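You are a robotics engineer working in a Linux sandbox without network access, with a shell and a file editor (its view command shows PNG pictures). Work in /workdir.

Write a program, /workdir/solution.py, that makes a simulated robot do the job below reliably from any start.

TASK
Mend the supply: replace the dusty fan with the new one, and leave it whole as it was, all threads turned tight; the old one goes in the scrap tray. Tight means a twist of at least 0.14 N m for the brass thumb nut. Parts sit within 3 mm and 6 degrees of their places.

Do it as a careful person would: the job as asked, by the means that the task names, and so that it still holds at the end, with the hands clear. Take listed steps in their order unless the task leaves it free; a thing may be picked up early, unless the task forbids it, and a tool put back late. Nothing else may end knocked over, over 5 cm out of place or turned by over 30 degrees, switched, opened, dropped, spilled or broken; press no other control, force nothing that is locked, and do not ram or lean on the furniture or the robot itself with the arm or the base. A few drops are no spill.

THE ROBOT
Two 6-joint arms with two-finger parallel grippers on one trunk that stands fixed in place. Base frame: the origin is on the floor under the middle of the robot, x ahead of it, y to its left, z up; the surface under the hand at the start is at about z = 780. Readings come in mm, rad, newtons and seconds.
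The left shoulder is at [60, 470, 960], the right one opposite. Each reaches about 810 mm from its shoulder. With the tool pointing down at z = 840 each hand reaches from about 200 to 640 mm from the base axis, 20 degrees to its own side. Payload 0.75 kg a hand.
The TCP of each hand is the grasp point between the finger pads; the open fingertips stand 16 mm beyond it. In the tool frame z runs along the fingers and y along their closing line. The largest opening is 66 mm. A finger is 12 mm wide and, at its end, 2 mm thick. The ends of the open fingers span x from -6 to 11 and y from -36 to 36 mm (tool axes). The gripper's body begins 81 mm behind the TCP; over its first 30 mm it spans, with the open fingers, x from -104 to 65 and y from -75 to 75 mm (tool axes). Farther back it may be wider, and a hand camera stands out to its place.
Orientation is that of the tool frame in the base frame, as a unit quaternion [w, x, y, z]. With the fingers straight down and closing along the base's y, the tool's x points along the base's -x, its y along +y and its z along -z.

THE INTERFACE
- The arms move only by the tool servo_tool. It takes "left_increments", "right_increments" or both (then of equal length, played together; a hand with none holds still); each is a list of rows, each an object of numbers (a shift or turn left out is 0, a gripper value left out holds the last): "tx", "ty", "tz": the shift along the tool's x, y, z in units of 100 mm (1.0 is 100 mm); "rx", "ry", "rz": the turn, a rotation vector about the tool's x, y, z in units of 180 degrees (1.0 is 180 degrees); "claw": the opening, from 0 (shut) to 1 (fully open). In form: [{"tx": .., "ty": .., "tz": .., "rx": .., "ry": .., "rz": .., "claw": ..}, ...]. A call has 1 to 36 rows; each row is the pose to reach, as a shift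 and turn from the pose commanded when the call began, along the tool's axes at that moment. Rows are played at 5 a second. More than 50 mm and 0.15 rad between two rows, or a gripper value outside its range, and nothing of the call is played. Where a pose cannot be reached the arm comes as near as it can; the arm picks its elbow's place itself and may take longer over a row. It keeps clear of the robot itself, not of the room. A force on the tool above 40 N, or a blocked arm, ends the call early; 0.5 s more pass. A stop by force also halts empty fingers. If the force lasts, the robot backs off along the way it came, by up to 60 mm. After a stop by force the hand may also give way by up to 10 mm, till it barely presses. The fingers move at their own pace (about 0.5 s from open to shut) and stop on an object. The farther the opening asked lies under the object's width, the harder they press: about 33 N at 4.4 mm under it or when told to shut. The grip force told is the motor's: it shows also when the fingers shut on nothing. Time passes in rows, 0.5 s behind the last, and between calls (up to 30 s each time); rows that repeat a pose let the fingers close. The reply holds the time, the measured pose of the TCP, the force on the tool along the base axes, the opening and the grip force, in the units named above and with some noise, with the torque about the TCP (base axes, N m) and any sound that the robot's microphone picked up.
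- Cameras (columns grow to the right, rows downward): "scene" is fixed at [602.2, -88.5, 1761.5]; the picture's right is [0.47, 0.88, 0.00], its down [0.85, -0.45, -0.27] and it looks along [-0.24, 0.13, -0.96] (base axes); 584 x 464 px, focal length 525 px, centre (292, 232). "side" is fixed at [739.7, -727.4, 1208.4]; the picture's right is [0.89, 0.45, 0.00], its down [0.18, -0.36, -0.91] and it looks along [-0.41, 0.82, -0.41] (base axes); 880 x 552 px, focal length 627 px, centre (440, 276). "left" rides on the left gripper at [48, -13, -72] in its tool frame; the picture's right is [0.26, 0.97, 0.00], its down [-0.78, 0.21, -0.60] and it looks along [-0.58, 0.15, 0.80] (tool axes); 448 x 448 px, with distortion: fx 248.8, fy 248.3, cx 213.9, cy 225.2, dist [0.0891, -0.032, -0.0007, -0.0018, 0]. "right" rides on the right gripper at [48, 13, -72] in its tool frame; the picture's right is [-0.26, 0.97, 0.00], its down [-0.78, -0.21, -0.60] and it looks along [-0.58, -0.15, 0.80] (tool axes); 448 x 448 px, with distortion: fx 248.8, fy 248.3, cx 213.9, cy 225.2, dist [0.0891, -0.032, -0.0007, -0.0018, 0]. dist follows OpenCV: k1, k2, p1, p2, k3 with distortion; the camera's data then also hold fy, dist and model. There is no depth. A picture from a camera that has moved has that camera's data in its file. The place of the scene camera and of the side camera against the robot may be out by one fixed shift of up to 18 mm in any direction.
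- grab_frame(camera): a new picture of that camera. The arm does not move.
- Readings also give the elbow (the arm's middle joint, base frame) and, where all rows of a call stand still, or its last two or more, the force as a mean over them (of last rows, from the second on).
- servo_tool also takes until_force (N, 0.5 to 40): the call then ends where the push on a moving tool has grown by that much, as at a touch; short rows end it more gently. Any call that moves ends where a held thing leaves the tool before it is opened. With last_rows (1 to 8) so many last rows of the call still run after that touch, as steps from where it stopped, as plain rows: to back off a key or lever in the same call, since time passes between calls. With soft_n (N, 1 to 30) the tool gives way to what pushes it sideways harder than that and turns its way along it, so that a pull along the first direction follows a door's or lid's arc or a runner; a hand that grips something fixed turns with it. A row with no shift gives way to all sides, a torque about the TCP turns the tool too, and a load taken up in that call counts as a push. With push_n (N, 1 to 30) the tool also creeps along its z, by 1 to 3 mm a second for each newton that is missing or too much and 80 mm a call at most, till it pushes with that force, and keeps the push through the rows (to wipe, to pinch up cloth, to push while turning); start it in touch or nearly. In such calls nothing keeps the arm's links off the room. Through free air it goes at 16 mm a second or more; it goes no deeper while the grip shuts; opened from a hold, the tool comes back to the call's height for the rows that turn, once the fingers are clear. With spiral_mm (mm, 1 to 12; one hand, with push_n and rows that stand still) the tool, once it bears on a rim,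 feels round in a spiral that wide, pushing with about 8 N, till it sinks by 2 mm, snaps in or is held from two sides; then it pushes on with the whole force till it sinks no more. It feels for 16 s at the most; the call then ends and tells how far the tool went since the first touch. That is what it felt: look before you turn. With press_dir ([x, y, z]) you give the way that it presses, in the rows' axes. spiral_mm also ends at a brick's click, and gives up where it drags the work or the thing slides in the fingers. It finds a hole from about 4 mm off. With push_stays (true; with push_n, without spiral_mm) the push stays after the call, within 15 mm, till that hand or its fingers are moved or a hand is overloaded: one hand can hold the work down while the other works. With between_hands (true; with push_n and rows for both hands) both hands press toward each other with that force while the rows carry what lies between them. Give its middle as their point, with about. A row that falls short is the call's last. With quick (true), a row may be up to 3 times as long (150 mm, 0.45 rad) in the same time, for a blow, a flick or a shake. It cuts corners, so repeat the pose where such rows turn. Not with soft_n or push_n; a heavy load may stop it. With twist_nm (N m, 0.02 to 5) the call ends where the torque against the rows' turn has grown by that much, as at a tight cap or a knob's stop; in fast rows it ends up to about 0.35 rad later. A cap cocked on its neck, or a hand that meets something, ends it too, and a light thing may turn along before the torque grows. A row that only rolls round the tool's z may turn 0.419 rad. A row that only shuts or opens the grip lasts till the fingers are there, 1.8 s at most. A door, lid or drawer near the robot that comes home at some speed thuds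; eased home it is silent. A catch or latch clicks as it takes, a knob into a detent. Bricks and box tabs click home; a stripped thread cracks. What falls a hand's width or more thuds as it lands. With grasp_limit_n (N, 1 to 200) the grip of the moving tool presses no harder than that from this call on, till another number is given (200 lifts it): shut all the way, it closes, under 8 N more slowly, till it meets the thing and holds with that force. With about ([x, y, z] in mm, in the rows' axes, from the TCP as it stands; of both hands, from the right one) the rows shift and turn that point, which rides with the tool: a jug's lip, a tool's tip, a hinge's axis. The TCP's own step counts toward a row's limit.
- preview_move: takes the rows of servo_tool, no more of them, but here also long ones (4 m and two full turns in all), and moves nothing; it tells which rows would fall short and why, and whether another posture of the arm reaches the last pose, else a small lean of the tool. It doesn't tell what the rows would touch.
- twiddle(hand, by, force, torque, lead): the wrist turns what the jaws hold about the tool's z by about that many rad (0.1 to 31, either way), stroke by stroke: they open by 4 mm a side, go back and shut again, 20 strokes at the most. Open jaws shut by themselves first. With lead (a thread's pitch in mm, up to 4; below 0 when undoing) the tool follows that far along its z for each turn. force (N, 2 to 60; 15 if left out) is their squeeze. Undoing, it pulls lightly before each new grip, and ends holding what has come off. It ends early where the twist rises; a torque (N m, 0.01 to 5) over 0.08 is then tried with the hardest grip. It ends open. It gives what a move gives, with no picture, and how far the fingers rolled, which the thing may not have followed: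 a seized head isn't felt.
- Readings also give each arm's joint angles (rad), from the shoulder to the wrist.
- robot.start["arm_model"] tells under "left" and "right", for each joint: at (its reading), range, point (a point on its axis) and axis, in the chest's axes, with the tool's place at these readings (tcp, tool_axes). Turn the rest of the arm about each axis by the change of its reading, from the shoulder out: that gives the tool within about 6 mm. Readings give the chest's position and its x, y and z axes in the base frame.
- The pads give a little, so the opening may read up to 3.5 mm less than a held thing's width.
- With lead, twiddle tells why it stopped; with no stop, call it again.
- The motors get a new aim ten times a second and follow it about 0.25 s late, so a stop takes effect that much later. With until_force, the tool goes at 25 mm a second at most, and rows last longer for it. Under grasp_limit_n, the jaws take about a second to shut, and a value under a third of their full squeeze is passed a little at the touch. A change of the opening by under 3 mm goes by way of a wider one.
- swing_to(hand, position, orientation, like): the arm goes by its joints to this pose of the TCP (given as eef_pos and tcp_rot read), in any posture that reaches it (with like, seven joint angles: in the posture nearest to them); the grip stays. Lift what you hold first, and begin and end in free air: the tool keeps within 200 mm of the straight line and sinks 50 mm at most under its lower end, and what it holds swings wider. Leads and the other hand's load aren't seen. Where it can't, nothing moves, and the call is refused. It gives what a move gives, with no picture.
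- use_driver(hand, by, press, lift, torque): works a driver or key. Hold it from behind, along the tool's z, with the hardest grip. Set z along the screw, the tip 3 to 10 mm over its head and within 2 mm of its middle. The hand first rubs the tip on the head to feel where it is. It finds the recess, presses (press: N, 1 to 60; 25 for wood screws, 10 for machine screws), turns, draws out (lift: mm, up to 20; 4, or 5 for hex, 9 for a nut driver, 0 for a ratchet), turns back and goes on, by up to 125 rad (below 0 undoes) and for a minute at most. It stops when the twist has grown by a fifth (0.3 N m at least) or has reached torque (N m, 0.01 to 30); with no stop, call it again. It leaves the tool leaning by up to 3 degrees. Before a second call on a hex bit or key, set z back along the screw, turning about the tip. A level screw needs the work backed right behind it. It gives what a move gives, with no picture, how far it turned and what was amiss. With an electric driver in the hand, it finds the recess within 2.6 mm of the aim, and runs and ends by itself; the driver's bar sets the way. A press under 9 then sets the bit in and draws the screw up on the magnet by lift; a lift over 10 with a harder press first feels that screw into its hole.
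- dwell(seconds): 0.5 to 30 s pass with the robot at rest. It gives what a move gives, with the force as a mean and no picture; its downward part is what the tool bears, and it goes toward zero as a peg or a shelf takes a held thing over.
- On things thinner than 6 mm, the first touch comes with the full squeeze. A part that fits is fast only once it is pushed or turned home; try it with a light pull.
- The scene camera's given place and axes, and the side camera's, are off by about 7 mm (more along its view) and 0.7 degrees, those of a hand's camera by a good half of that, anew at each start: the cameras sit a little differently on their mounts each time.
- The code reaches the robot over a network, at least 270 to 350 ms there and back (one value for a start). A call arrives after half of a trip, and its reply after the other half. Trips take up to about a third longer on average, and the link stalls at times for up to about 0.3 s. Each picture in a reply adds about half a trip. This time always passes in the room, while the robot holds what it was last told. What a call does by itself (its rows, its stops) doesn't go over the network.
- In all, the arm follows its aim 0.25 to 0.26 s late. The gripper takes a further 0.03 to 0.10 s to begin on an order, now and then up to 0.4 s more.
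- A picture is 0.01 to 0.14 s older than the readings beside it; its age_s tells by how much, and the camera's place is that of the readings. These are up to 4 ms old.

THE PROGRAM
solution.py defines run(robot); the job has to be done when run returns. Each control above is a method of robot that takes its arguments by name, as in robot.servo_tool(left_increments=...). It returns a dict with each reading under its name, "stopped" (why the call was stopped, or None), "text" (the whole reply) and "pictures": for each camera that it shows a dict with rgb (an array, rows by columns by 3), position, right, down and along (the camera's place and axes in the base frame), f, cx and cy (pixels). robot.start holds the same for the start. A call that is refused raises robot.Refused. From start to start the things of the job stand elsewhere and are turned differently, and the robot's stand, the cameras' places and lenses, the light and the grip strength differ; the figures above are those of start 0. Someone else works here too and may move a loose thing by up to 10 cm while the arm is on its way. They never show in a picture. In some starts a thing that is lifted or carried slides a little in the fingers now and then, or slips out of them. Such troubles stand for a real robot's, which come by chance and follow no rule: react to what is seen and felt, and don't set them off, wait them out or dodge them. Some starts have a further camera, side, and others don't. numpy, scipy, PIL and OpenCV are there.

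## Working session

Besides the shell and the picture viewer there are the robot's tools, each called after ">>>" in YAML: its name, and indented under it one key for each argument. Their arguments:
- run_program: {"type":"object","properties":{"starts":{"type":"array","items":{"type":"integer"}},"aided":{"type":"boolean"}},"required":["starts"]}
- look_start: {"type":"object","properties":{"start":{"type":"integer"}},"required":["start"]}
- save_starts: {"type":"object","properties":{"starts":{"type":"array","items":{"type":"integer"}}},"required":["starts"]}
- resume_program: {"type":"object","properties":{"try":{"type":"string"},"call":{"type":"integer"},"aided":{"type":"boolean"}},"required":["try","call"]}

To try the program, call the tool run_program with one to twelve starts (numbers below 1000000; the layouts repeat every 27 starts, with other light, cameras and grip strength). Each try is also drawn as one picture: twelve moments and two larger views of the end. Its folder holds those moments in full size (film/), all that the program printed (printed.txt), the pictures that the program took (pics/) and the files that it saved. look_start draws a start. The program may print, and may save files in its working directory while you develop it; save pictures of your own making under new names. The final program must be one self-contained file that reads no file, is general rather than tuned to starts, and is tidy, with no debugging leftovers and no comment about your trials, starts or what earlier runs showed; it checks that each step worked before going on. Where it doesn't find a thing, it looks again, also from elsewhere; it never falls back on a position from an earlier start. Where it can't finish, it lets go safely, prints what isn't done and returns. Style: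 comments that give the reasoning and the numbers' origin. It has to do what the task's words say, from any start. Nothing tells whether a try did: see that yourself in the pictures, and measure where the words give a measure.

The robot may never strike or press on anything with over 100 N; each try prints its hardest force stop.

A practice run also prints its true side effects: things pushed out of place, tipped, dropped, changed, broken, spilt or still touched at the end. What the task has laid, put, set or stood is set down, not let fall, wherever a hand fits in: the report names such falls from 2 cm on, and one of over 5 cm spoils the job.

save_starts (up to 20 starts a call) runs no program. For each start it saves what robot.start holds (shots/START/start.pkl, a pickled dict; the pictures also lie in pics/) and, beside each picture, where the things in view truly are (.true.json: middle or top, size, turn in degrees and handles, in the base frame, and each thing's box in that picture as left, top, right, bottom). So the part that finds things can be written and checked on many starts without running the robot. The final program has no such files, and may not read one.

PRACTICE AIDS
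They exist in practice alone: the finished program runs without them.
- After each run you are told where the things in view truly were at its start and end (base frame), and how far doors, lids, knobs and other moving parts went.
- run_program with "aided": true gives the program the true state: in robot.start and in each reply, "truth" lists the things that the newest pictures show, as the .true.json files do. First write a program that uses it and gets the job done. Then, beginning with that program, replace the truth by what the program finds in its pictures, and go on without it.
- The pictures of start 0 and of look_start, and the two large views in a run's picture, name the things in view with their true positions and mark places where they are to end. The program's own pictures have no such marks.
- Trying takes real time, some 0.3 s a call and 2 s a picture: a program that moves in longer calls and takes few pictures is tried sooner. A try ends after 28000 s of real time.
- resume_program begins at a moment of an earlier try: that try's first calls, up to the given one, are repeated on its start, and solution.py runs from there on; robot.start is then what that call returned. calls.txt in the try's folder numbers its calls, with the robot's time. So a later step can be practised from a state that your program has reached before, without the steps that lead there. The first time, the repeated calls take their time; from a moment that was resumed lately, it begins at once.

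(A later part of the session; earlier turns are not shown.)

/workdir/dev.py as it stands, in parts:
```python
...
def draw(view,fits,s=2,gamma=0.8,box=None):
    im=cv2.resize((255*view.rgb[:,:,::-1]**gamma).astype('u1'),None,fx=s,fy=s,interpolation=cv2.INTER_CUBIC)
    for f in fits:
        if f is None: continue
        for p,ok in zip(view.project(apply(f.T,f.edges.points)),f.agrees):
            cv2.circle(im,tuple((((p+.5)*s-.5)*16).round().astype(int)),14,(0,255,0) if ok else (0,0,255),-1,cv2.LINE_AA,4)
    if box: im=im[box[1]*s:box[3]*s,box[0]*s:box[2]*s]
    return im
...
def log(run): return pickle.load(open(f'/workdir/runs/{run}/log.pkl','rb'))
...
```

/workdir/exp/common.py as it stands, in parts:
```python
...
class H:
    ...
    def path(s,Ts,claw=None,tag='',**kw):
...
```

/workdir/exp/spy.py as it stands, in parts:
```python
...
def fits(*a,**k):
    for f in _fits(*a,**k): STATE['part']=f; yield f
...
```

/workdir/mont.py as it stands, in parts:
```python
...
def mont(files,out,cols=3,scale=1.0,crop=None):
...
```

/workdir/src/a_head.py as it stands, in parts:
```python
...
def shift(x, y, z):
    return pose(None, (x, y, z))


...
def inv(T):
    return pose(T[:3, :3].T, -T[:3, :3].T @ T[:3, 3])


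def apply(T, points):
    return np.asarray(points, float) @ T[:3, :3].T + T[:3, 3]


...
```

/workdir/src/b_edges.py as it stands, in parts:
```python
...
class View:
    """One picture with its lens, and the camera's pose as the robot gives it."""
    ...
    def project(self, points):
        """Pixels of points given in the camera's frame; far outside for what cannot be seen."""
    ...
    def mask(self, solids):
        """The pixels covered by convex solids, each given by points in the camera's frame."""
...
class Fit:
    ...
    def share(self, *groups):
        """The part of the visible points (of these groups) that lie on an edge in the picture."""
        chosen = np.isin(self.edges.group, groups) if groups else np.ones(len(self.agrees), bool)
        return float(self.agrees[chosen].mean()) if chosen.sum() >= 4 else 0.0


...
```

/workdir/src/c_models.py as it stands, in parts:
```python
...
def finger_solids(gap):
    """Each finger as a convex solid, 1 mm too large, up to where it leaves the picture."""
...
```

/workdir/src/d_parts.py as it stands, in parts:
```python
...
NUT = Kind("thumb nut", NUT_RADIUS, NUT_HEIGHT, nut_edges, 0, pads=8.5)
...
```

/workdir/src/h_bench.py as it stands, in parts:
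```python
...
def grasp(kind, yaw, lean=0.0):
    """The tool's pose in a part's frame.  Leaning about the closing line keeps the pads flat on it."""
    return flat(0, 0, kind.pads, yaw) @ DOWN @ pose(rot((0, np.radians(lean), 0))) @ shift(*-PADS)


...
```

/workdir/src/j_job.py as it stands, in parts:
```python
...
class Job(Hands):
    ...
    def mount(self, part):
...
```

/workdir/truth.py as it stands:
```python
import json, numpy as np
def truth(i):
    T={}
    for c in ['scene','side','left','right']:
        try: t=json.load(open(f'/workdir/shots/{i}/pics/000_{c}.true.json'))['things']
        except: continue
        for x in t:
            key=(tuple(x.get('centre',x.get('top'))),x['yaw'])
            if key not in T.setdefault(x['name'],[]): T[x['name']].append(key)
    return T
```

>>> run_program:
  starts: [0,1,3,6,7,10,19,24]
  aided: true

```text
start 0: the program ran to its end; ended at 979 s after 556 calls; force stops 1, the hardest at 40 N; side effects: ps guard is still touched; picture: runs/012_start0/film.png
truly, at the start (base frame, mm): power supply middle [368.0, -54.0, 822.0], turned -134.0 degrees; new fan middle [567.0, 233.0, 790.0], turned -159.0 degrees; fan guard middle [351.0, -72.0, 853.0], turned -134.0 degrees; brass thumb nut middle [350.0, -43.0, 864.0], turned -134.0 degrees; brass thumb nut middle [351.0, -100.0, 864.0], turned -134.0 degrees; dusty fan middle [351.0, -72.0, 840.0], turned -134.0 degrees; scrap top [492.0, -252.0, 784.0], turned -71.0 degrees; scrap tray middle [492.0, -252.0, 794.0], turned -71.0 degrees
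truly, at the end (base frame, mm): power supply middle [363.0, -72.0, 822.0], turned -146.0 degrees; new fan middle [343.0, -86.0, 840.0], turned -146.0 degrees; fan guard middle [318.0, -450.0, 975.0], turned 89.0 degrees; brass thumb nut middle [295.0, -191.0, 787.0], turned -19.0 degrees; brass thumb nut middle [333.0, -272.0, 787.0], turned -11.0 degrees; dusty fan middle [487.0, -253.0, 794.0], turned 109.0 degrees; scrap top [492.0, -252.0, 784.0], turned -71.0 degrees; scrap tray middle [492.0, -252.0, 794.0], turned -71.0 degrees
truly, parts that move: test key slides from 0 (shut) to 2 (open) mm: -0 at the start, -0 to -0 on the way, -0 at the end; node 4 power button slides from 0 (shut) to 1 (open) mm: -0 at the start, -0 to -0 on the way, -0 at the end
Trouble at 'mount the guard': the right hand does not settle in its place.
Trouble at 'mount the guard': the right hand does not settle in its place.
Trouble at 'mount the guard': the right hand does not settle in its place.
Trouble at 'mount the guard': the right hand was stopped: stopped in row 4 (right hand): the force on the tool passed its limit at 40 N (the readings are from after the stop); the commanded pose is now the measured one.
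Trouble at 'mount the guard': the place for the guard is not as it seemed.
Not done: mount the guard, put on the near nut, put on the far nut, tighten the far nut, tighten the near nut.

start 1: the program ran to its end; ended at 1089 s after 685 calls; force stops 0; side effects: ps fan is still touched; picture: runs/012_start1/film.png
truly, at the start (base frame, mm): power supply middle [464.0, -31.0, 822.0], turned -135.0 degrees; new fan middle [420.0, 131.0, 790.0], turned 144.0 degrees; fan guard middle [446.0, -49.0, 853.0], turned -135.0 degrees; brass thumb nut middle [446.0, -20.0, 864.0], turned -135.0 degrees; brass thumb nut middle [446.0, -77.0, 864.0], turned -135.0 degrees; dusty fan middle [446.0, -49.0, 840.0], turned -135.0 degrees; scrap top [369.0, -222.0, 784.0], turned -57.0 degrees; scrap tray middle [369.0, -222.0, 794.0], turned -57.0 degrees
truly, at the end (base frame, mm): power supply middle [449.0, -50.0, 822.0], turned -138.0 degrees; new fan middle [316.0, -447.0, 1008.0], turned 90.0 degrees; fan guard middle [482.0, -343.0, 783.0], turned -137.0 degrees; brass thumb nut middle [527.0, -175.0, 787.0], turned -13.0 degrees; brass thumb nut middle [533.0, -254.0, 787.0], turned -104.0 degrees; dusty fan middle [365.0, -226.0, 794.0], turned 123.0 degrees; scrap top [370.0, -222.0, 784.0], turned -57.0 degrees; scrap tray middle [370.0, -222.0, 794.0], turned -57.0 degrees
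Trouble at 'take off the near nut': the thumb nut is not to be seen.
Trouble at 'mount the new fan': the new fan does not sit in its place.
Trouble at 'mount the new fan': the new fan does not sit in its place.
Trouble at 'mount the new fan': the new fan does not sit in its place.
Trouble at 'mount the new fan': the new fan does not sit in its place.
Trouble at 'mount the new fan': the new fan jams on the studs.
Not done: mount the new fan, mount the guard, put on the near nut, put on the far nut, tighten the far nut, tighten the near nut.

start 3: the program ran to its end; ended at 847 s after 513 calls; force stops 0; side effects: none; picture: runs/012_start3/film.png
truly, at the start (base frame, mm): power supply middle [493.0, 83.0, 822.0], turned -131.0 degrees; new fan middle [662.0, 143.0, 790.0], turned -126.0 degrees; fan guard middle [476.0, 64.0, 853.0], turned -131.0 degrees; brass thumb nut middle [475.0, 92.0, 864.0], turned -131.0 degrees; brass thumb nut middle [478.0, 36.0, 864.0], turned -131.0 degrees; dusty fan middle [476.0, 64.0, 840.0], turned -131.0 degrees; scrap top [549.0, -157.0, 784.0], turned -115.0 degrees; scrap tray middle [549.0, -157.0, 794.0], turned -115.0 degrees
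truly, at the end (base frame, mm): power supply middle [468.0, 98.0, 822.0], turned -140.0 degrees; new fan middle [448.0, 82.0, 840.0], turned -140.0 degrees; fan guard middle [449.0, 83.0, 853.0], turned -140.0 degrees; brass thumb nut middle [428.0, 230.0, 787.0], turned -61.0 degrees; brass thumb nut middle [368.0, 180.0, 787.0], turned -66.0 degrees; dusty fan middle [540.0, -156.0, 794.0], turned 65.0 degrees; scrap top [549.0, -157.0, 784.0], turned -115.0 degrees; scrap tray middle [549.0, -157.0, 794.0], turned -115.0 degrees
truly, parts that move: test key slides from 0 (shut) to 2 (open) mm: -0 at the start, -0 to -0 on the way, -0 at the end
Trouble at 'mount the new fan': the place for the new fan is not as it seemed.
Trouble at 'put on the near nut': the thumb nut is not to be seen.
Trouble at 'put on the near nut': the thumb nut is not to be seen.
Trouble at 'put on the near nut': the thumb nut is not to be seen.
Trouble at 'put on the near nut': the thumb nut is not to be seen.
Trouble at 'put on the near nut': the thumb nut is not to be seen.
Not done: put on the near nut, put on the far nut, tighten the far nut, tighten the near nut.

start 6: the program ran to its end; ended at 1130 s after 655 calls; force stops 0; side effects: none; picture: runs/012_start6/film.png
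truly, at the start (base frame, mm): power supply middle [383.0, 95.0, 822.0], turned -71.0 degrees; new fan middle [511.0, 208.0, 790.0], turned -1.0 degrees; fan guard middle [391.0, 71.0, 853.0], turned -71.0 degrees; brass thumb nut middle [366.0, 83.0, 864.0], turned -71.0 degrees; brass thumb nut middle [417.0, 59.0, 864.0], turned -71.0 degrees; dusty fan middle [391.0, 71.0, 840.0], turned -71.0 degrees; scrap top [541.0, -140.0, 784.0], turned 26.0 degrees; scrap tray middle [541.0, -140.0, 794.0], turned 26.0 degrees
truly, at the end (base frame, mm): power supply middle [383.0, 96.0, 822.0], turned -71.0 degrees; new fan middle [390.0, 72.0, 840.0], turned -71.0 degrees; fan guard middle [390.0, 73.0, 853.0], turned -71.0 degrees; brass thumb nut middle [371.0, 315.0, 787.0], turned 3.0 degrees; brass thumb nut middle [329.0, 244.0, 787.0], turned 1.0 degrees; dusty fan middle [536.0, -146.0, 794.0], turned -65.0 degrees; scrap top [541.0, -140.0, 784.0], turned 26.0 degrees; scrap tray middle [541.0, -140.0, 794.0], turned 26.0 degrees
truly, parts that move: node 4 power button slides from 0 (shut) to 1 (open) mm: -0 at the start, -0 to -0 on the way, -0 at the end; test key slides from 0 (shut) to 2 (open) mm: -0 at the start, -0 to -0 on the way, -0 at the end
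Trouble at 'mount the new fan': the new fan does not sit in its place.
Trouble at 'mount the guard': the left hand does not settle in its place.
Trouble at 'mount the guard': the supply is not to be seen.
Trouble at 'mount the guard': the guard jams on the studs.
Trouble at 'put on the near nut': the thumb nut is not to be seen.
Trouble at 'put on the near nut': the thumb nut is not to be seen.
Trouble at 'put on the near nut': the thumb nut is not to be seen.
Trouble at 'put on the near nut': the thumb nut is not to be seen.
Trouble at 'put on the near nut': the thumb nut is not to be seen.
Not done: put on the near nut, put on the far nut, tighten the far nut, tighten the near nut.

start 7: the program ran to its end; ended at 1196 s after 688 calls; force stops 0; side effects: none; picture: runs/012_start7/film.png
truly, at the start (base frame, mm): power supply middle [433.0, 80.0, 822.0], turned -95.0 degrees; new fan middle [541.0, 27.0, 790.0], turned 2.0 degrees; fan guard middle [431.0, 55.0, 853.0], turned -95.0 degrees; brass thumb nut middle [413.0, 77.0, 864.0], turned -95.0 degrees; brass thumb nut middle [449.0, 33.0, 864.0], turned -95.0 degrees; dusty fan middle [431.0, 55.0, 840.0], turned -95.0 degrees; scrap top [515.0, -147.0, 784.0], turned -107.0 degrees; scrap tray middle [515.0, -147.0, 794.0], turned -107.0 degrees
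truly, at the end (base frame, mm): power supply middle [410.0, 80.0, 822.0], turned -106.0 degrees; new fan middle [403.0, 57.0, 840.0], turned -107.0 degrees; fan guard middle [402.0, 57.0, 853.0], turned -107.0 degrees; brass thumb nut middle [416.0, 31.0, 864.0], turned 132.0 degrees; brass thumb nut middle [389.0, 81.0, 864.0], turned 117.0 degrees; dusty fan middle [515.0, -151.0, 794.0], turned 73.0 degrees; scrap top [515.0, -147.0, 784.0], turned -107.0 degrees; scrap tray middle [515.0, -147.0, 794.0], turned -107.0 degrees
Trouble at 'mount the guard': the left hand does not settle in its place.
The supply is mended.

start 10: the program ran to its end; ended at 727 s after 413 calls; force stops 0; side effects: none; picture: runs/012_start10/film.png
truly, at the start (base frame, mm): power supply middle [349.0, -3.0, 822.0], turned -119.0 degrees; new fan middle [474.0, 136.0, 790.0], turned -46.0 degrees; fan guard middle [337.0, -25.0, 853.0], turned -119.0 degrees; brass thumb nut middle [329.0, 2.0, 864.0], turned -119.0 degrees; brass thumb nut middle [345.0, -52.0, 864.0], turned -119.0 degrees; dusty fan middle [337.0, -25.0, 840.0], turned -119.0 degrees; scrap top [375.0, -220.0, 784.0], turned -96.0 degrees; scrap tray middle [375.0, -220.0, 794.0], turned -96.0 degrees
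truly, at the end (base frame, mm): power supply middle [349.0, -4.0, 822.0], turned -118.0 degrees; new fan middle [337.0, -26.0, 840.0], turned -118.0 degrees; fan guard middle [336.0, -26.0, 853.0], turned -118.0 degrees; brass thumb nut middle [575.0, -162.0, 787.0], turned -85.0 degrees; brass thumb nut middle [550.0, -217.0, 787.0], turned -88.0 degrees; dusty fan middle [371.0, -222.0, 794.0], turned 84.0 degrees; scrap top [375.0, -220.0, 784.0], turned -96.0 degrees; scrap tray middle [375.0, -220.0, 794.0], turned -96.0 degrees
truly, parts that move: test key slides from 0 (shut) to 2 (open) mm: -0 at the start, -0 to -0 on the way, -0 at the end
Trouble at 'take off the near nut': the thumb nut is not to be seen.
Trouble at 'put on the near nut': the thumb nut is not to be seen.
Trouble at 'put on the near nut': the thumb nut is not to be seen.
Trouble at 'put on the near nut': the thumb nut is not to be seen.
Trouble at 'put on the near nut': the thumb nut is not to be seen.
Trouble at 'put on the near nut': the thumb nut is not to be seen.
Not done: put on the near nut, put on the far nut, tighten the far nut, tighten the near nut.

start 19: the program ran to its end; ended at 770 s after 447 calls; force stops 0; side effects: none; picture: runs/012_start19/film.png
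truly, at the start (base frame, mm): power supply middle [440.0, -107.0, 822.0], turned -56.0 degrees; new fan middle [477.0, 167.0, 790.0], turned -139.0 degrees; fan guard middle [454.0, -128.0, 853.0], turned -56.0 degrees; brass thumb nut middle [426.0, -122.0, 864.0], turned -56.0 degrees; brass thumb nut middle [481.0, -133.0, 864.0], turned -56.0 degrees; dusty fan middle [454.0, -128.0, 840.0], turned -56.0 degrees; scrap top [646.0, -79.0, 784.0], turned 49.0 degrees
truly, at the end (base frame, mm): power supply middle [440.0, -110.0, 822.0], turned -58.0 degrees; new fan middle [453.0, -131.0, 840.0], turned -58.0 degrees; fan guard middle [453.0, -132.0, 853.0], turned -58.0 degrees; brass thumb nut middle [380.0, -240.0, 787.0], turned 63.0 degrees; brass thumb nut middle [530.0, -221.0, 787.0], turned 55.0 degrees; dusty fan middle [636.0, -75.0, 794.0], turned -42.0 degrees; scrap top [642.0, -79.0, 784.0], turned 46.0 degrees
truly, parts that move: test key slides from 0 (shut) to 2 (open) mm: -0 at the start, -0 to -0 on the way, -0 at the end
Trouble at 'take off the far nut': the place for the thumb nut is not as it seemed.
Trouble at 'take off the near nut': the thumb nut is not to be seen.
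Trouble at 'put on the near nut': the thumb nut is not to be seen.
Trouble at 'put on the near nut': the thumb nut is not to be seen.
Trouble at 'put on the near nut': the thumb nut is not to be seen.
Trouble at 'put on the near nut': the thumb nut is not to be seen.
Trouble at 'put on the near nut': the thumb nut is not to be seen.
Not done: put on the near nut, put on the far nut, tighten the far nut, tighten the near nut.

start 24: the program ran to its end; ended at 829 s after 458 calls; force stops 0; side effects: none; picture: runs/012_start24/film.png
truly, at the start (base frame, mm): power supply middle [459.0, -188.0, 822.0], turned -110.0 degrees; new fan middle [563.0, 1.0, 790.0], turned -47.0 degrees; fan guard middle [451.0, -211.0, 853.0], turned -110.0 degrees; brass thumb nut middle [439.0, -186.0, 864.0], turned -110.0 degrees; brass thumb nut middle [463.0, -237.0, 864.0], turned -110.0 degrees; dusty fan middle [451.0, -211.0, 840.0], turned -110.0 degrees; scrap top [616.0, -222.0, 784.0], turned 77.0 degrees
truly, at the end (base frame, mm): power supply middle [459.0, -189.0, 822.0], turned -109.0 degrees; new fan middle [450.0, -213.0, 840.0], turned -110.0 degrees; fan guard middle [449.0, -213.0, 853.0], turned -109.0 degrees; brass thumb nut middle [357.0, -143.0, 787.0], turned -25.0 degrees; brass thumb nut middle [414.0, -326.0, 787.0], turned 6.0 degrees; dusty fan middle [615.0, -225.0, 794.0], turned 167.0 degrees; scrap top [616.0, -222.0, 784.0], turned 77.0 degrees; scrap tray middle [616.0, -222.0, 794.0], turned 77.0 degrees
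truly, parts that move: test key slides from 0 (shut) to 2 (open) mm: -0 at the start, -0 to -0 on the way, -0 at the end
Trouble at 'scrap the old fan': the place for the dusty fan is not as it seemed.
Trouble at 'put on the near nut': the thumb nut is not to be seen.
Trouble at 'put on the near nut': the thumb nut is not to be seen.
Trouble at 'put on the near nut': the thumb nut is not to be seen.
Trouble at 'put on the near nut': the thumb nut is not to be seen.
Trouble at 'put on the near nut': the thumb nut is not to be seen.
Not done: put on the near nut, put on the far nut, tighten the far nut, tighten the near nut.
```

```bash
cd /workdir
grep -n "put_on_nut" -A32 runs/012_start10/trace.txt | head -50 | cut -c1-210
```

```text
506: 344  612.4  put_on_nut  1.0
507- 344  612.4    draw_near 
508- 344  612.4    make_ready  thumb nut  0.0 
509- 344  612.4      fetch  thumb nut 
510- 344  612.4        find  R thumb nut [ 498.9 -139.2  913.5]
511- 345  615.5          move r [ 499. -139.  920.] miss [ 0.9 -2.7 -1.6  0.   0.2 -0.4] slack 35 lead [-41  -6]
512- 346  617.2          move r [ 499. -139.  914.] miss [-1.5 -1.  -2.  -0.3  0.4  0.2] slack 37 lead [-42  -8]
513- 347  617.2          part thumb nut 0.77 at [ 496.5 -140.7  780. ] 176 tcp [ -0.9  -0.6 134.2] err [2.4 1.2 1.4] [('b nut', [499.0, -139.0, 787.0], -91.0, 0), ('b nut', [550.0, -217.0, 787.0], -88.0, 0)]
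514- 348  619.4        move r [ 497. -141.  920.] miss [-2.1 -0.6 -1.9 -0.2  0.3  0.1] slack 38 lead [-43  -9]
515- 349  621.8        move r [ 497. -141.  864.] miss [-1.2 -1.  -0.3 -0.2  0.2  0.1] slack 51 lead [-43  -9]
516- 350  621.8        part thumb nut 0.91 at [ 499.2 -140.3  780. ] 176 tcp [ 2.8  1.7 83.1] err [2.3 1.2 1.4] [('b nut', [499.0, -139.0, 787.0], -91.0, 0), ('b nut', [550.0, -217.0, 787.0], -88.0, 0)]
517- 350  621.8        close_in  R thumb nut  [-1.   0.  18.5] 
518- 351  624.7          move r [ 500. -140.  826.] miss [-0.1 -2.2 -0.4 -0.3 -0.1  0.1] slack 54 lead [-43  -9]
519- 352  624.7          part thumb nut 0.77 at [ 498.3 -140.3  780. ] 176 tcp [-2.   2.1 45. ] err [1.2 1.2 1.3] [('b nut', [499.0, -139.0, 787.0], -91.0, 0), ('b nut', [550.0, -217.0, 787.0], -88.0, 0)]
520- 353  627.7          move r [ 499. -140.  802.] miss [-1.4  0.4 -0.6  0.2 -0.1  0.2] slack 58 lead [-45 -11]
521- 354  627.7          xx see_part the thumb nut is not to be seen
522- 354  627.7          xx align the thumb nut is not to be seen
523- 354  627.7          xx close_in the thumb nut is not to be seen
524- 354  627.7        xx fetch the thumb nut is not to be seen
525- 354  627.7      xx make_ready the thumb nut is not to be seen
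526: 354  627.7    xx put_on_nut the thumb nut is not to be seen
527- 354  627.7  clear_hands 
528- 355  631.9    move r [ 498. -140.  920.] miss [-2.1 -0.4  1.1  0.1  0.2  0. ] slack 38 lead [-43  -9]
529: 355  631.9  put_on_nut  1.0
530- 355  631.9    draw_near 
531- 355  631.9    make_ready  thumb nut  0.0 
532- 355  631.9      fetch  thumb nut 
533- 355  631.9        find  R thumb nut [ 499.3 -140.4  913.5]
534- 356  633.6          move r [ 499. -140.  920.] miss [-1.2 -0.6  4.5 -0.  -0.2  0.3] slack 36 lead [-39  -5]
535- 357  635.2          move r [ 499. -140.  914.] miss [-0.2 -1.7 -2.1 -0.1  0.  -0.1] slack 38 lead [-41  -7]
536- 358  635.2          xx see_part the thumb nut is not to be seen
537- 359  637.6          move r [ 499. -142.  920.] miss [-0.2 -2.3 -1.2 -0.1  0.1  0. ] slack 37 lead [-42  -8]
538- 360  639.3          move r [ 498. -140.  945.] miss [ 0.3 -1.6 -0.6 -0.1  0.1 -0.2] slack 29 lead [-42  -8]
539- 361  639.3          part thumb nut 1.00 at [ 573.4 -159.3  780. ] 176 tcp [ 75.8 -12.3 165. ] err [1.8 1.2 1.3] [('b nut', [575.0, -162.0, 787.0], -85.0, 0), ('b nut', [550.0, -217.0, 787.0], -88.0, 0)]
540- 362  642.4        move r [ 564. -159.  920.] miss [ 1.6 -2.5 -1.9 -0.1 -0.2 -0.2] slack 17 lead [-44 -10]
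541- 363  644.6        move r [ 564. -159.  863.] miss [-2.3 -0.1  0.  -0.2  0.2  0.3] slack 30 lead [-43  -9]
542- 364  644.6        part thumb nut 0.89 at [ 574.8 -163.6  780. ] 176 tcp [13.5 -3.9 82.4] err [1.3 1.2 1.3] [('b nut', [575.0, -162.0, 787.0], -85.0, 0), ('b nut', [550.0, -217.0, 787.0], -88.0, 0)]
543- 364  644.6        close_in  R thumb nut  [ 0.4 -0.  18.5] 
544- 365  648.0          move r [ 571. -163.  826.] miss [-0.1 -0.4 -1.4 -0.1 -0.1  0.1] slack 31 lead [-44 -10]
545- 366  648.0          part thumb nut 0.73 at [ 574.3 -164.1  780. ] 176 tcp [ 4.  -0.2 44.5] err [0.9 1.2 1.3] [('b nut', [575.0, -162.0, 787.0], -85.0, 0), ('b nut', [550.0, -217.0, 787.0], -88.0, 0)]
546- 367  650.8          move r [ 573. -164.  803.] miss [-0.5  0.9  1.2  0.3 -0.3  0.1] slack 32 lead [-43  -9]
547- 368  650.8          part thumb nut 0.73 at [ 574.8 -163.1  780. ] 176 tcp [ 1.9  0.2 22.6] err [-0.2  1.2  1.3] [('b nut', [575.0, -162.0, 787.0], -85.0, 0), ('b nut', [550.0, -217.0, 787.0], -88.0, 0)]
548- 369  653.0          correct [ 1.5  0.1 -4.1 -0.3  0.3 -0.1]
549- 370  653.0          xx see_part the thumb nut is not to be seen
550- 370  653.0          xx align the thumb nut is not to be seen
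551- 370  653.0          xx close_in the thumb nut is not to be seen
552- 370  653.0        xx fetch the thumb nut is not to be seen
553- 370  653.0      xx make_ready the thumb nut is not to be seen
554: 370  653.0    xx put_on_nut the thumb nut is not to be seen
555- 370  653.0  clear_hands 
```

```bash
cd /workdir && ls runs/012_start10/pics | head -8; ls runs/012_start10/pics | wc -l; head -12 runs/012_start10/calls.txt | cut -c1-150; cat runs/012_start10/pics/$(ls runs/012_start10/pics | grep json | sed -n 10p) | head -c 600
```

```text
000_left.json
000_left.png
000_right.json
000_right.png
000_scene.json
000_scene.png
000_side.json
000_side.png
304
1 2.0 s swing_to
2 4.1 s swing_to
3 4.4 s grab_frame
4 8.0 s servo_tool
5 12.9 s servo_tool
6 13.3 s grab_frame
7 15.8 s servo_tool
8 19.6 s servo_tool
9 20.0 s grab_frame
10 22.3 s servo_tool
11 22.6 s grab_frame
12 25.1 s servo_tool
{"position": [349.3, 47.2, 949.9], "right": [0.9125, -0.4086, 0.0219], "down": [-0.3333, -0.7113, 0.6187], "along": [-0.2372, -0.5719, -0.7853], "f": 248.8, "cx": 213.9, "cy": 225.2, "fy": 248.3, "dist": [0.0891, -0.032, -0.0007, -0.0018, 0], "model": "radial", "age_s": 0.052}
```

```bash
cd /workdir && ls runs/012_start10/pics | sed -n 9,16p; cat >> dev.py <<'EOF'

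import json,os,functools
from PIL import Image
@functools.lru_cache(64)
def frames(run):
    """call number -> (log entry, png path)"""
    L=log(run); G=[l for l in L if l['name']=='grab_frame']
    files=sorted(f for f in glob.glob(f'/workdir/runs/{run}/pics/*.png') if not os.path.basename(f).startswith('000_'))
    assert len(files)==len(G),(len(files),len(G))
    return {l['n']:(l,f) for l,f in zip(G,files)}
def pic(run,n):
    F=frames(run); n=min(k for k in F if k>=n); l,f=F[n]
    p=dict(list(l['r']['pictures'].values())[0]); p['rgb']=np.array(Image.open(f).convert('RGB'))
    return l,View(p)
def show(items,box=None,s=1,cols=3,gamma=0.8):
    ims=[]
    for run,n in items:
        l,v=pic(run,n); im=draw(v,[],s=s,gamma=gamma,box=box).copy(); cv2.putText(im,f"{run[-7:]} {l['n']}",(3,14),0,.5,(0,255,0)); ims.append(im)
    mont.mont(ims,'/workdir/v/m.png',cols,1)
EOF
for s in 1 3 6 10 19 24; do echo $s $(grep "xx see_part" runs/012_start$s/trace.txt | awk '{print $1}'); done
python - <<'EOF'
from dev import *
show([('012_start10',n) for n in (347,350,352,354,366,368,370)],box=(110,110,330,330),s=2,cols=4)
EOF
```

```text
003_scene.json
003_scene.png
007_right.json
007_right.png
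011_right.json
011_right.png
013_right.json
013_right.png
1 161
3 463 474 485 498 511
6 442 589 604 613 628 653
10 120 354 358 370 379 390 411
19 80 393 404 415 430 445
24 404 415 426 445 456
```

View /workdir/v/m.png

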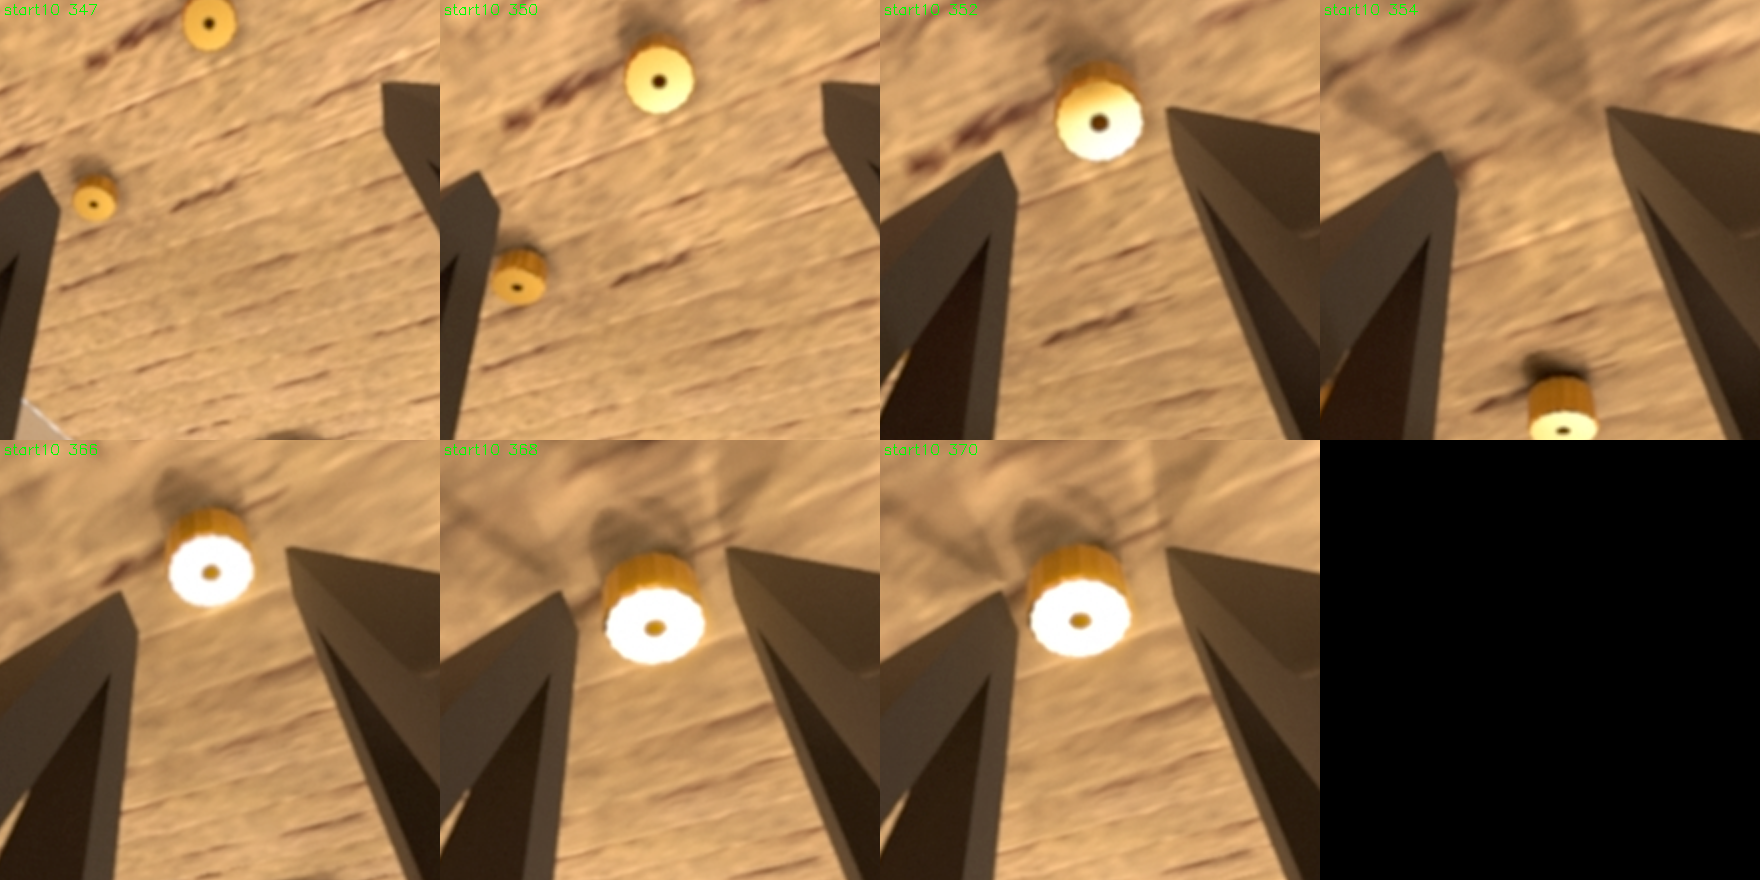

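```bash
cd /workdir && cat > t34.py <<'EOF'
from dev import *
items=[('012_start10',370),('012_start3',463),('012_start6',589),('012_start19',393),('012_start24',404),('012_start1',161),('012_start10',120),('012_start19',80)]
ims=[]
for run,n in items:
    F=frames(run); l,v=pic(run,n)
    prev=[f for k in sorted(F) if k<n for f in F[k][0].get('fits',[])][-1]; mount=prev['mount']
    side=list(l['r']['pictures'])[0]
    hidden=v.mask([apply(mount,s) for s in finger_solids(32)])
    best=None
    for z in (0,40):
        g=mount@shift(0,0,z)@inv(grasp(NUT,0))
        for f in NUT.fits(v,g,hidden,20,(30,30,2.5,0.3,0.3,0.01),15):
            if best is None or f.score>best.score: best=f
    f=best
    print(run,n,round(f.score,2),{g:round(f.share(g),2) for g in set(f.edges.group)},(inv(mount)@f.T)[:3,3])
    c=v.project(apply(f.T,[[0,0,9]]))[0].astype(int)
    ims.append(draw(v,[f],s=5,box=(c[0]-44,c[1]-44,c[0]+44,c[1]+44)))
mont.mont(ims,'v/m.png',4,1)
EOF
python t34.py
```

```text
012_start10 370 0.36 {np.str_('rim'): 0.89, np.str_('skirt'): 0.92, np.str_('hole'): 0.19} [ 2.42 -2.08 23.16]
012_start3 463 0.71 {np.str_('rim'): 0.97, np.str_('skirt'): 0.96, np.str_('hole'): 0.62} [-0.18  0.63 22.15]
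012_start6 589 0.35 {np.str_('rim'): 0.64, np.str_('skirt'): 0.73, np.str_('hole'): 0.25} [-10.58   3.57  60.36]
012_start19 393 0.9 {np.str_('rim'): 0.97, np.str_('skirt'): 0.0, np.str_('hole'): 0.88} [ 1.69  1.36 19.35]
012_start24 404 0.69 {np.str_('rim'): 0.89, np.str_('skirt'): 0.48, np.str_('hole'): 0.62} [-5.51  0.9  52.99]
012_start1 161 0.52 {np.str_('rim'): 0.78, np.str_('skirt'): 0.85, np.str_('hole'): 0.44} [ 0.95 -1.13 61.51]
012_start10 120 0.64 {np.str_('rim'): 0.68, np.str_('skirt'): 0.48, np.str_('hole'): 0.62} [ 0.2  -0.46 68.76]
012_start19 80 0.91 {np.str_('rim'): 1.0, np.str_('skirt'): 0.16, np.str_('hole'): 0.88} [ 0.37 -0.3  64.02]
```

View /workdir/v/m.png

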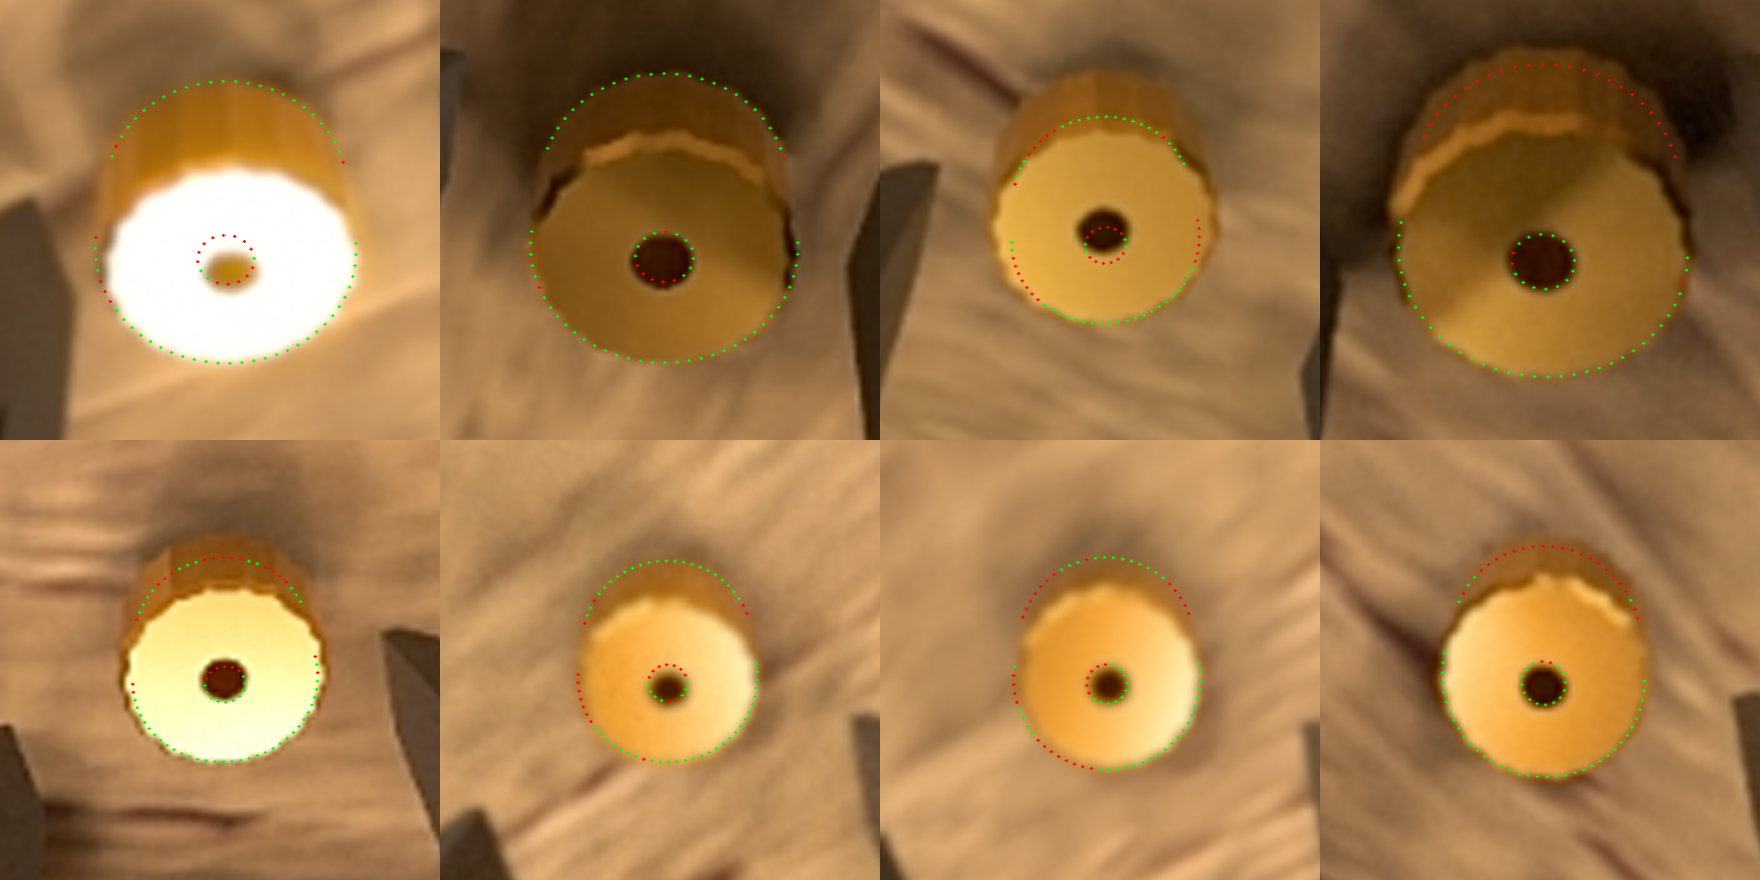

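```bash
cd /workdir && for s in 0 1 3 6 7 10 19 24; do echo "$s: $(grep "nut height" runs/012_start$s/trace.txt | awk '{printf "%s ", $5}')"; done; sed -n '/put_on_nut/,$p' runs/012_start7/trace.txt | grep -v " lid 0\| part thumb\|held 0" | cut -c1-150 | sed 's/\[(.*//' | grep -v "move l" | awk 'NR<=400' | grep -n "thread_on\|on lid\|tap\|twist\|tighten\|slide\|gripped\|!!" | cut -c1-140 | head -90
```

```text
0: 28.37 28.56 29.4 29.82 30.89 31.24 27.15 27.7 28.59 29.34 29.87 30.41 
1: 28.72 29.16 29.93 30.55 31.25 31.92 27.36 28.04 28.38 29.2 30.05 30.9 
3: 27.93 28.56 29.34 29.79 30.64 31.14 None None None None None None 
6: 27.88 28.72 30.0 30.35 30.59 31.23 27.27 28.09 28.52 29.48 30.02 30.78 
7: 28.0 28.21 29.04 29.63 29.93 30.87 27.1 None None 28.61 29.26 30.12 30.36 29.53 28.9 28.36 27.76 30.35 29.81 28.59 28.43 27.76 26.67 28.46 
10: 28.31 28.48 29.36 29.94 30.53 31.26 26.67 27.1 27.81 28.38 29.22 29.68 
19: 28.14 28.77 29.29 29.58 30.25 31.09 27.7 27.6 28.21 28.98 30.22 30.89 
24: 28.05 28.51 29.07 29.74 30.31 30.86 26.83 27.87 29.25 29.49 30.25 30.85 
10: 482  820.8          gripped 18.9 33.0 [ 1.2 -0.  19.9]
13: 488  834.6    thread_on   
14: 491  838.2      on lid [  6.65 -19.01  60.58] rot [ 0.3 -1.7] 
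15: 493  841.1      on lid [  3.25 -21.9   39.12] rot [-0.1 -0. ] 
17: 495  843.4      on lid [  5.68 -19.62  38.64] rot [-0.5 -0.8] 
19: 496  845.7      tap 7.6 -> 4.8
20: 497  845.7      on lid [  5.65 -20.07  33.07] rot [-1.7 -1.8] 
21: 498  847.9      tap 2.1 -> -0.3
22: 499  847.9      on lid [  5.63 -20.04  33.44] rot [-1.9 -2. ] 
23: 500  850.1      tap -5.6 -> -9.3
24: 501  850.1      on lid [  8.04 -20.13  42.94] rot [-2.3 -2.6] 
25: 503  852.8      on lid [  5.82 -19.2   38.28] rot [-0.2 -0.2] 
27: 505  855.1      on lid [  5.9  -19.02  38.62] rot [-0.2 -0.2] 
29: 507  857.3      on lid [  5.83 -19.07  38.74] rot [-0.2 -0.2] 
31: 509  859.6      on lid [  4.74 -20.67  39.24] rot [0.1 0.2] 
33: 511  861.9      on lid [  4.73 -20.52  39.46] rot [0.1 0.2] 
35: 513  864.1      on lid [  5.49 -19.07  38.28] rot [ 0.  -0.3] 
37: 514  866.4      tap 7.3 -> 2.9
38: 515  866.4      on lid [  5.01 -20.29  34.83] rot [ 0.1 -0.1] 
39: 516  868.6      tap 3.8 -> -0.4
40: 517  868.6      on lid [  4.92 -20.54  35.13] rot [0.7 0.6] 
41: 518  870.9      tap -3.9 -> -4.1
42: 519  870.9      on lid [  5.49 -19.37  39.52] rot [0.5 0.1] 
44: 521  873.2      on lid [  3.4  -17.25  37.59] rot [ 0.5 -0.1] 
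46: 523  875.4      on lid [  4.79 -18.03  37.69] rot [ 0.4 -0. ] 
48: 525  877.7      on lid [  5.21 -18.75  37.44] rot [ 0.1 -0.2] 
50: 526  880.0      tap 6.4 -> 2.2
51: 527  880.0      on lid [  4.76 -20.44  34.83] rot [0.3 0.3] 
52: 528  882.1      tap 3.8 -> 2.7
53: 529  882.1      on lid [  5.51 -19.79  32.46] rot [-0.  0.] 
87: 578  977.7          gripped 18.5 32.3 [ 1.6  0.  18.4]
90: 584  991.8    thread_on   
91: 587  995.2      on lid [43.14 16.47 53.67] rot [-1.5 -3.5] 
93: 589  998.3      on lid [46.07 21.68 38.38] rot [0.9 1.7] 
95: 591 1000.7      on lid [44.95 19.86 37.83] rot [1.1 2.6] 
97: 592 1002.8      tap 6.8 -> 6.3
98: 593 1002.8      on lid [45.32 20.08 31.47] rot [-1.   0.3] 
123: 622 1066.3  tighten  1.0
129: 635 1091.2    !! servo_tool ['stopped in row 28 (left hand): the torque grew by the amount asked; the commanded pose is now the measure
130: 635 1091.2    twist (np.float64(5.582), 0.17, 0.12) True roll 1.81 gap 18.3 M [-0.22 -0.21 -0.16]
134: 640 1107.6    !! servo_tool ['stopped in row 29 (left hand): the torque grew by the amount asked; the commanded pose is now the measure
135: 640 1107.6    twist (1.75, 0.05, 0.22) True roll 0.42 gap 18.5 M [ 0.19 -0.01 -0.05]
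138: 643 1112.1  tighten  0.0
139: 643 1112.1    slide  
153: 679 1168.9    !! servo_tool ['stopped in row 28 (left hand): the torque grew by the amount asked; the commanded pose is now the measure
154: 679 1168.9    twist (np.float64(5.590999999999999), 0.17, 0.12) True roll 1.80 gap 18.5 M [-0.11 -0.27 -0.2 ]
158: 684 1187.0    !! servo_tool ['stopped in row 31 (left hand): the torque grew by the amount asked; the commanded pose is now the measure
159: 684 1187.0    twist (1.75, 0.05, 0.22) True roll 0.51 gap 18.3 M [-0.16 -0.33 -0.09]
```

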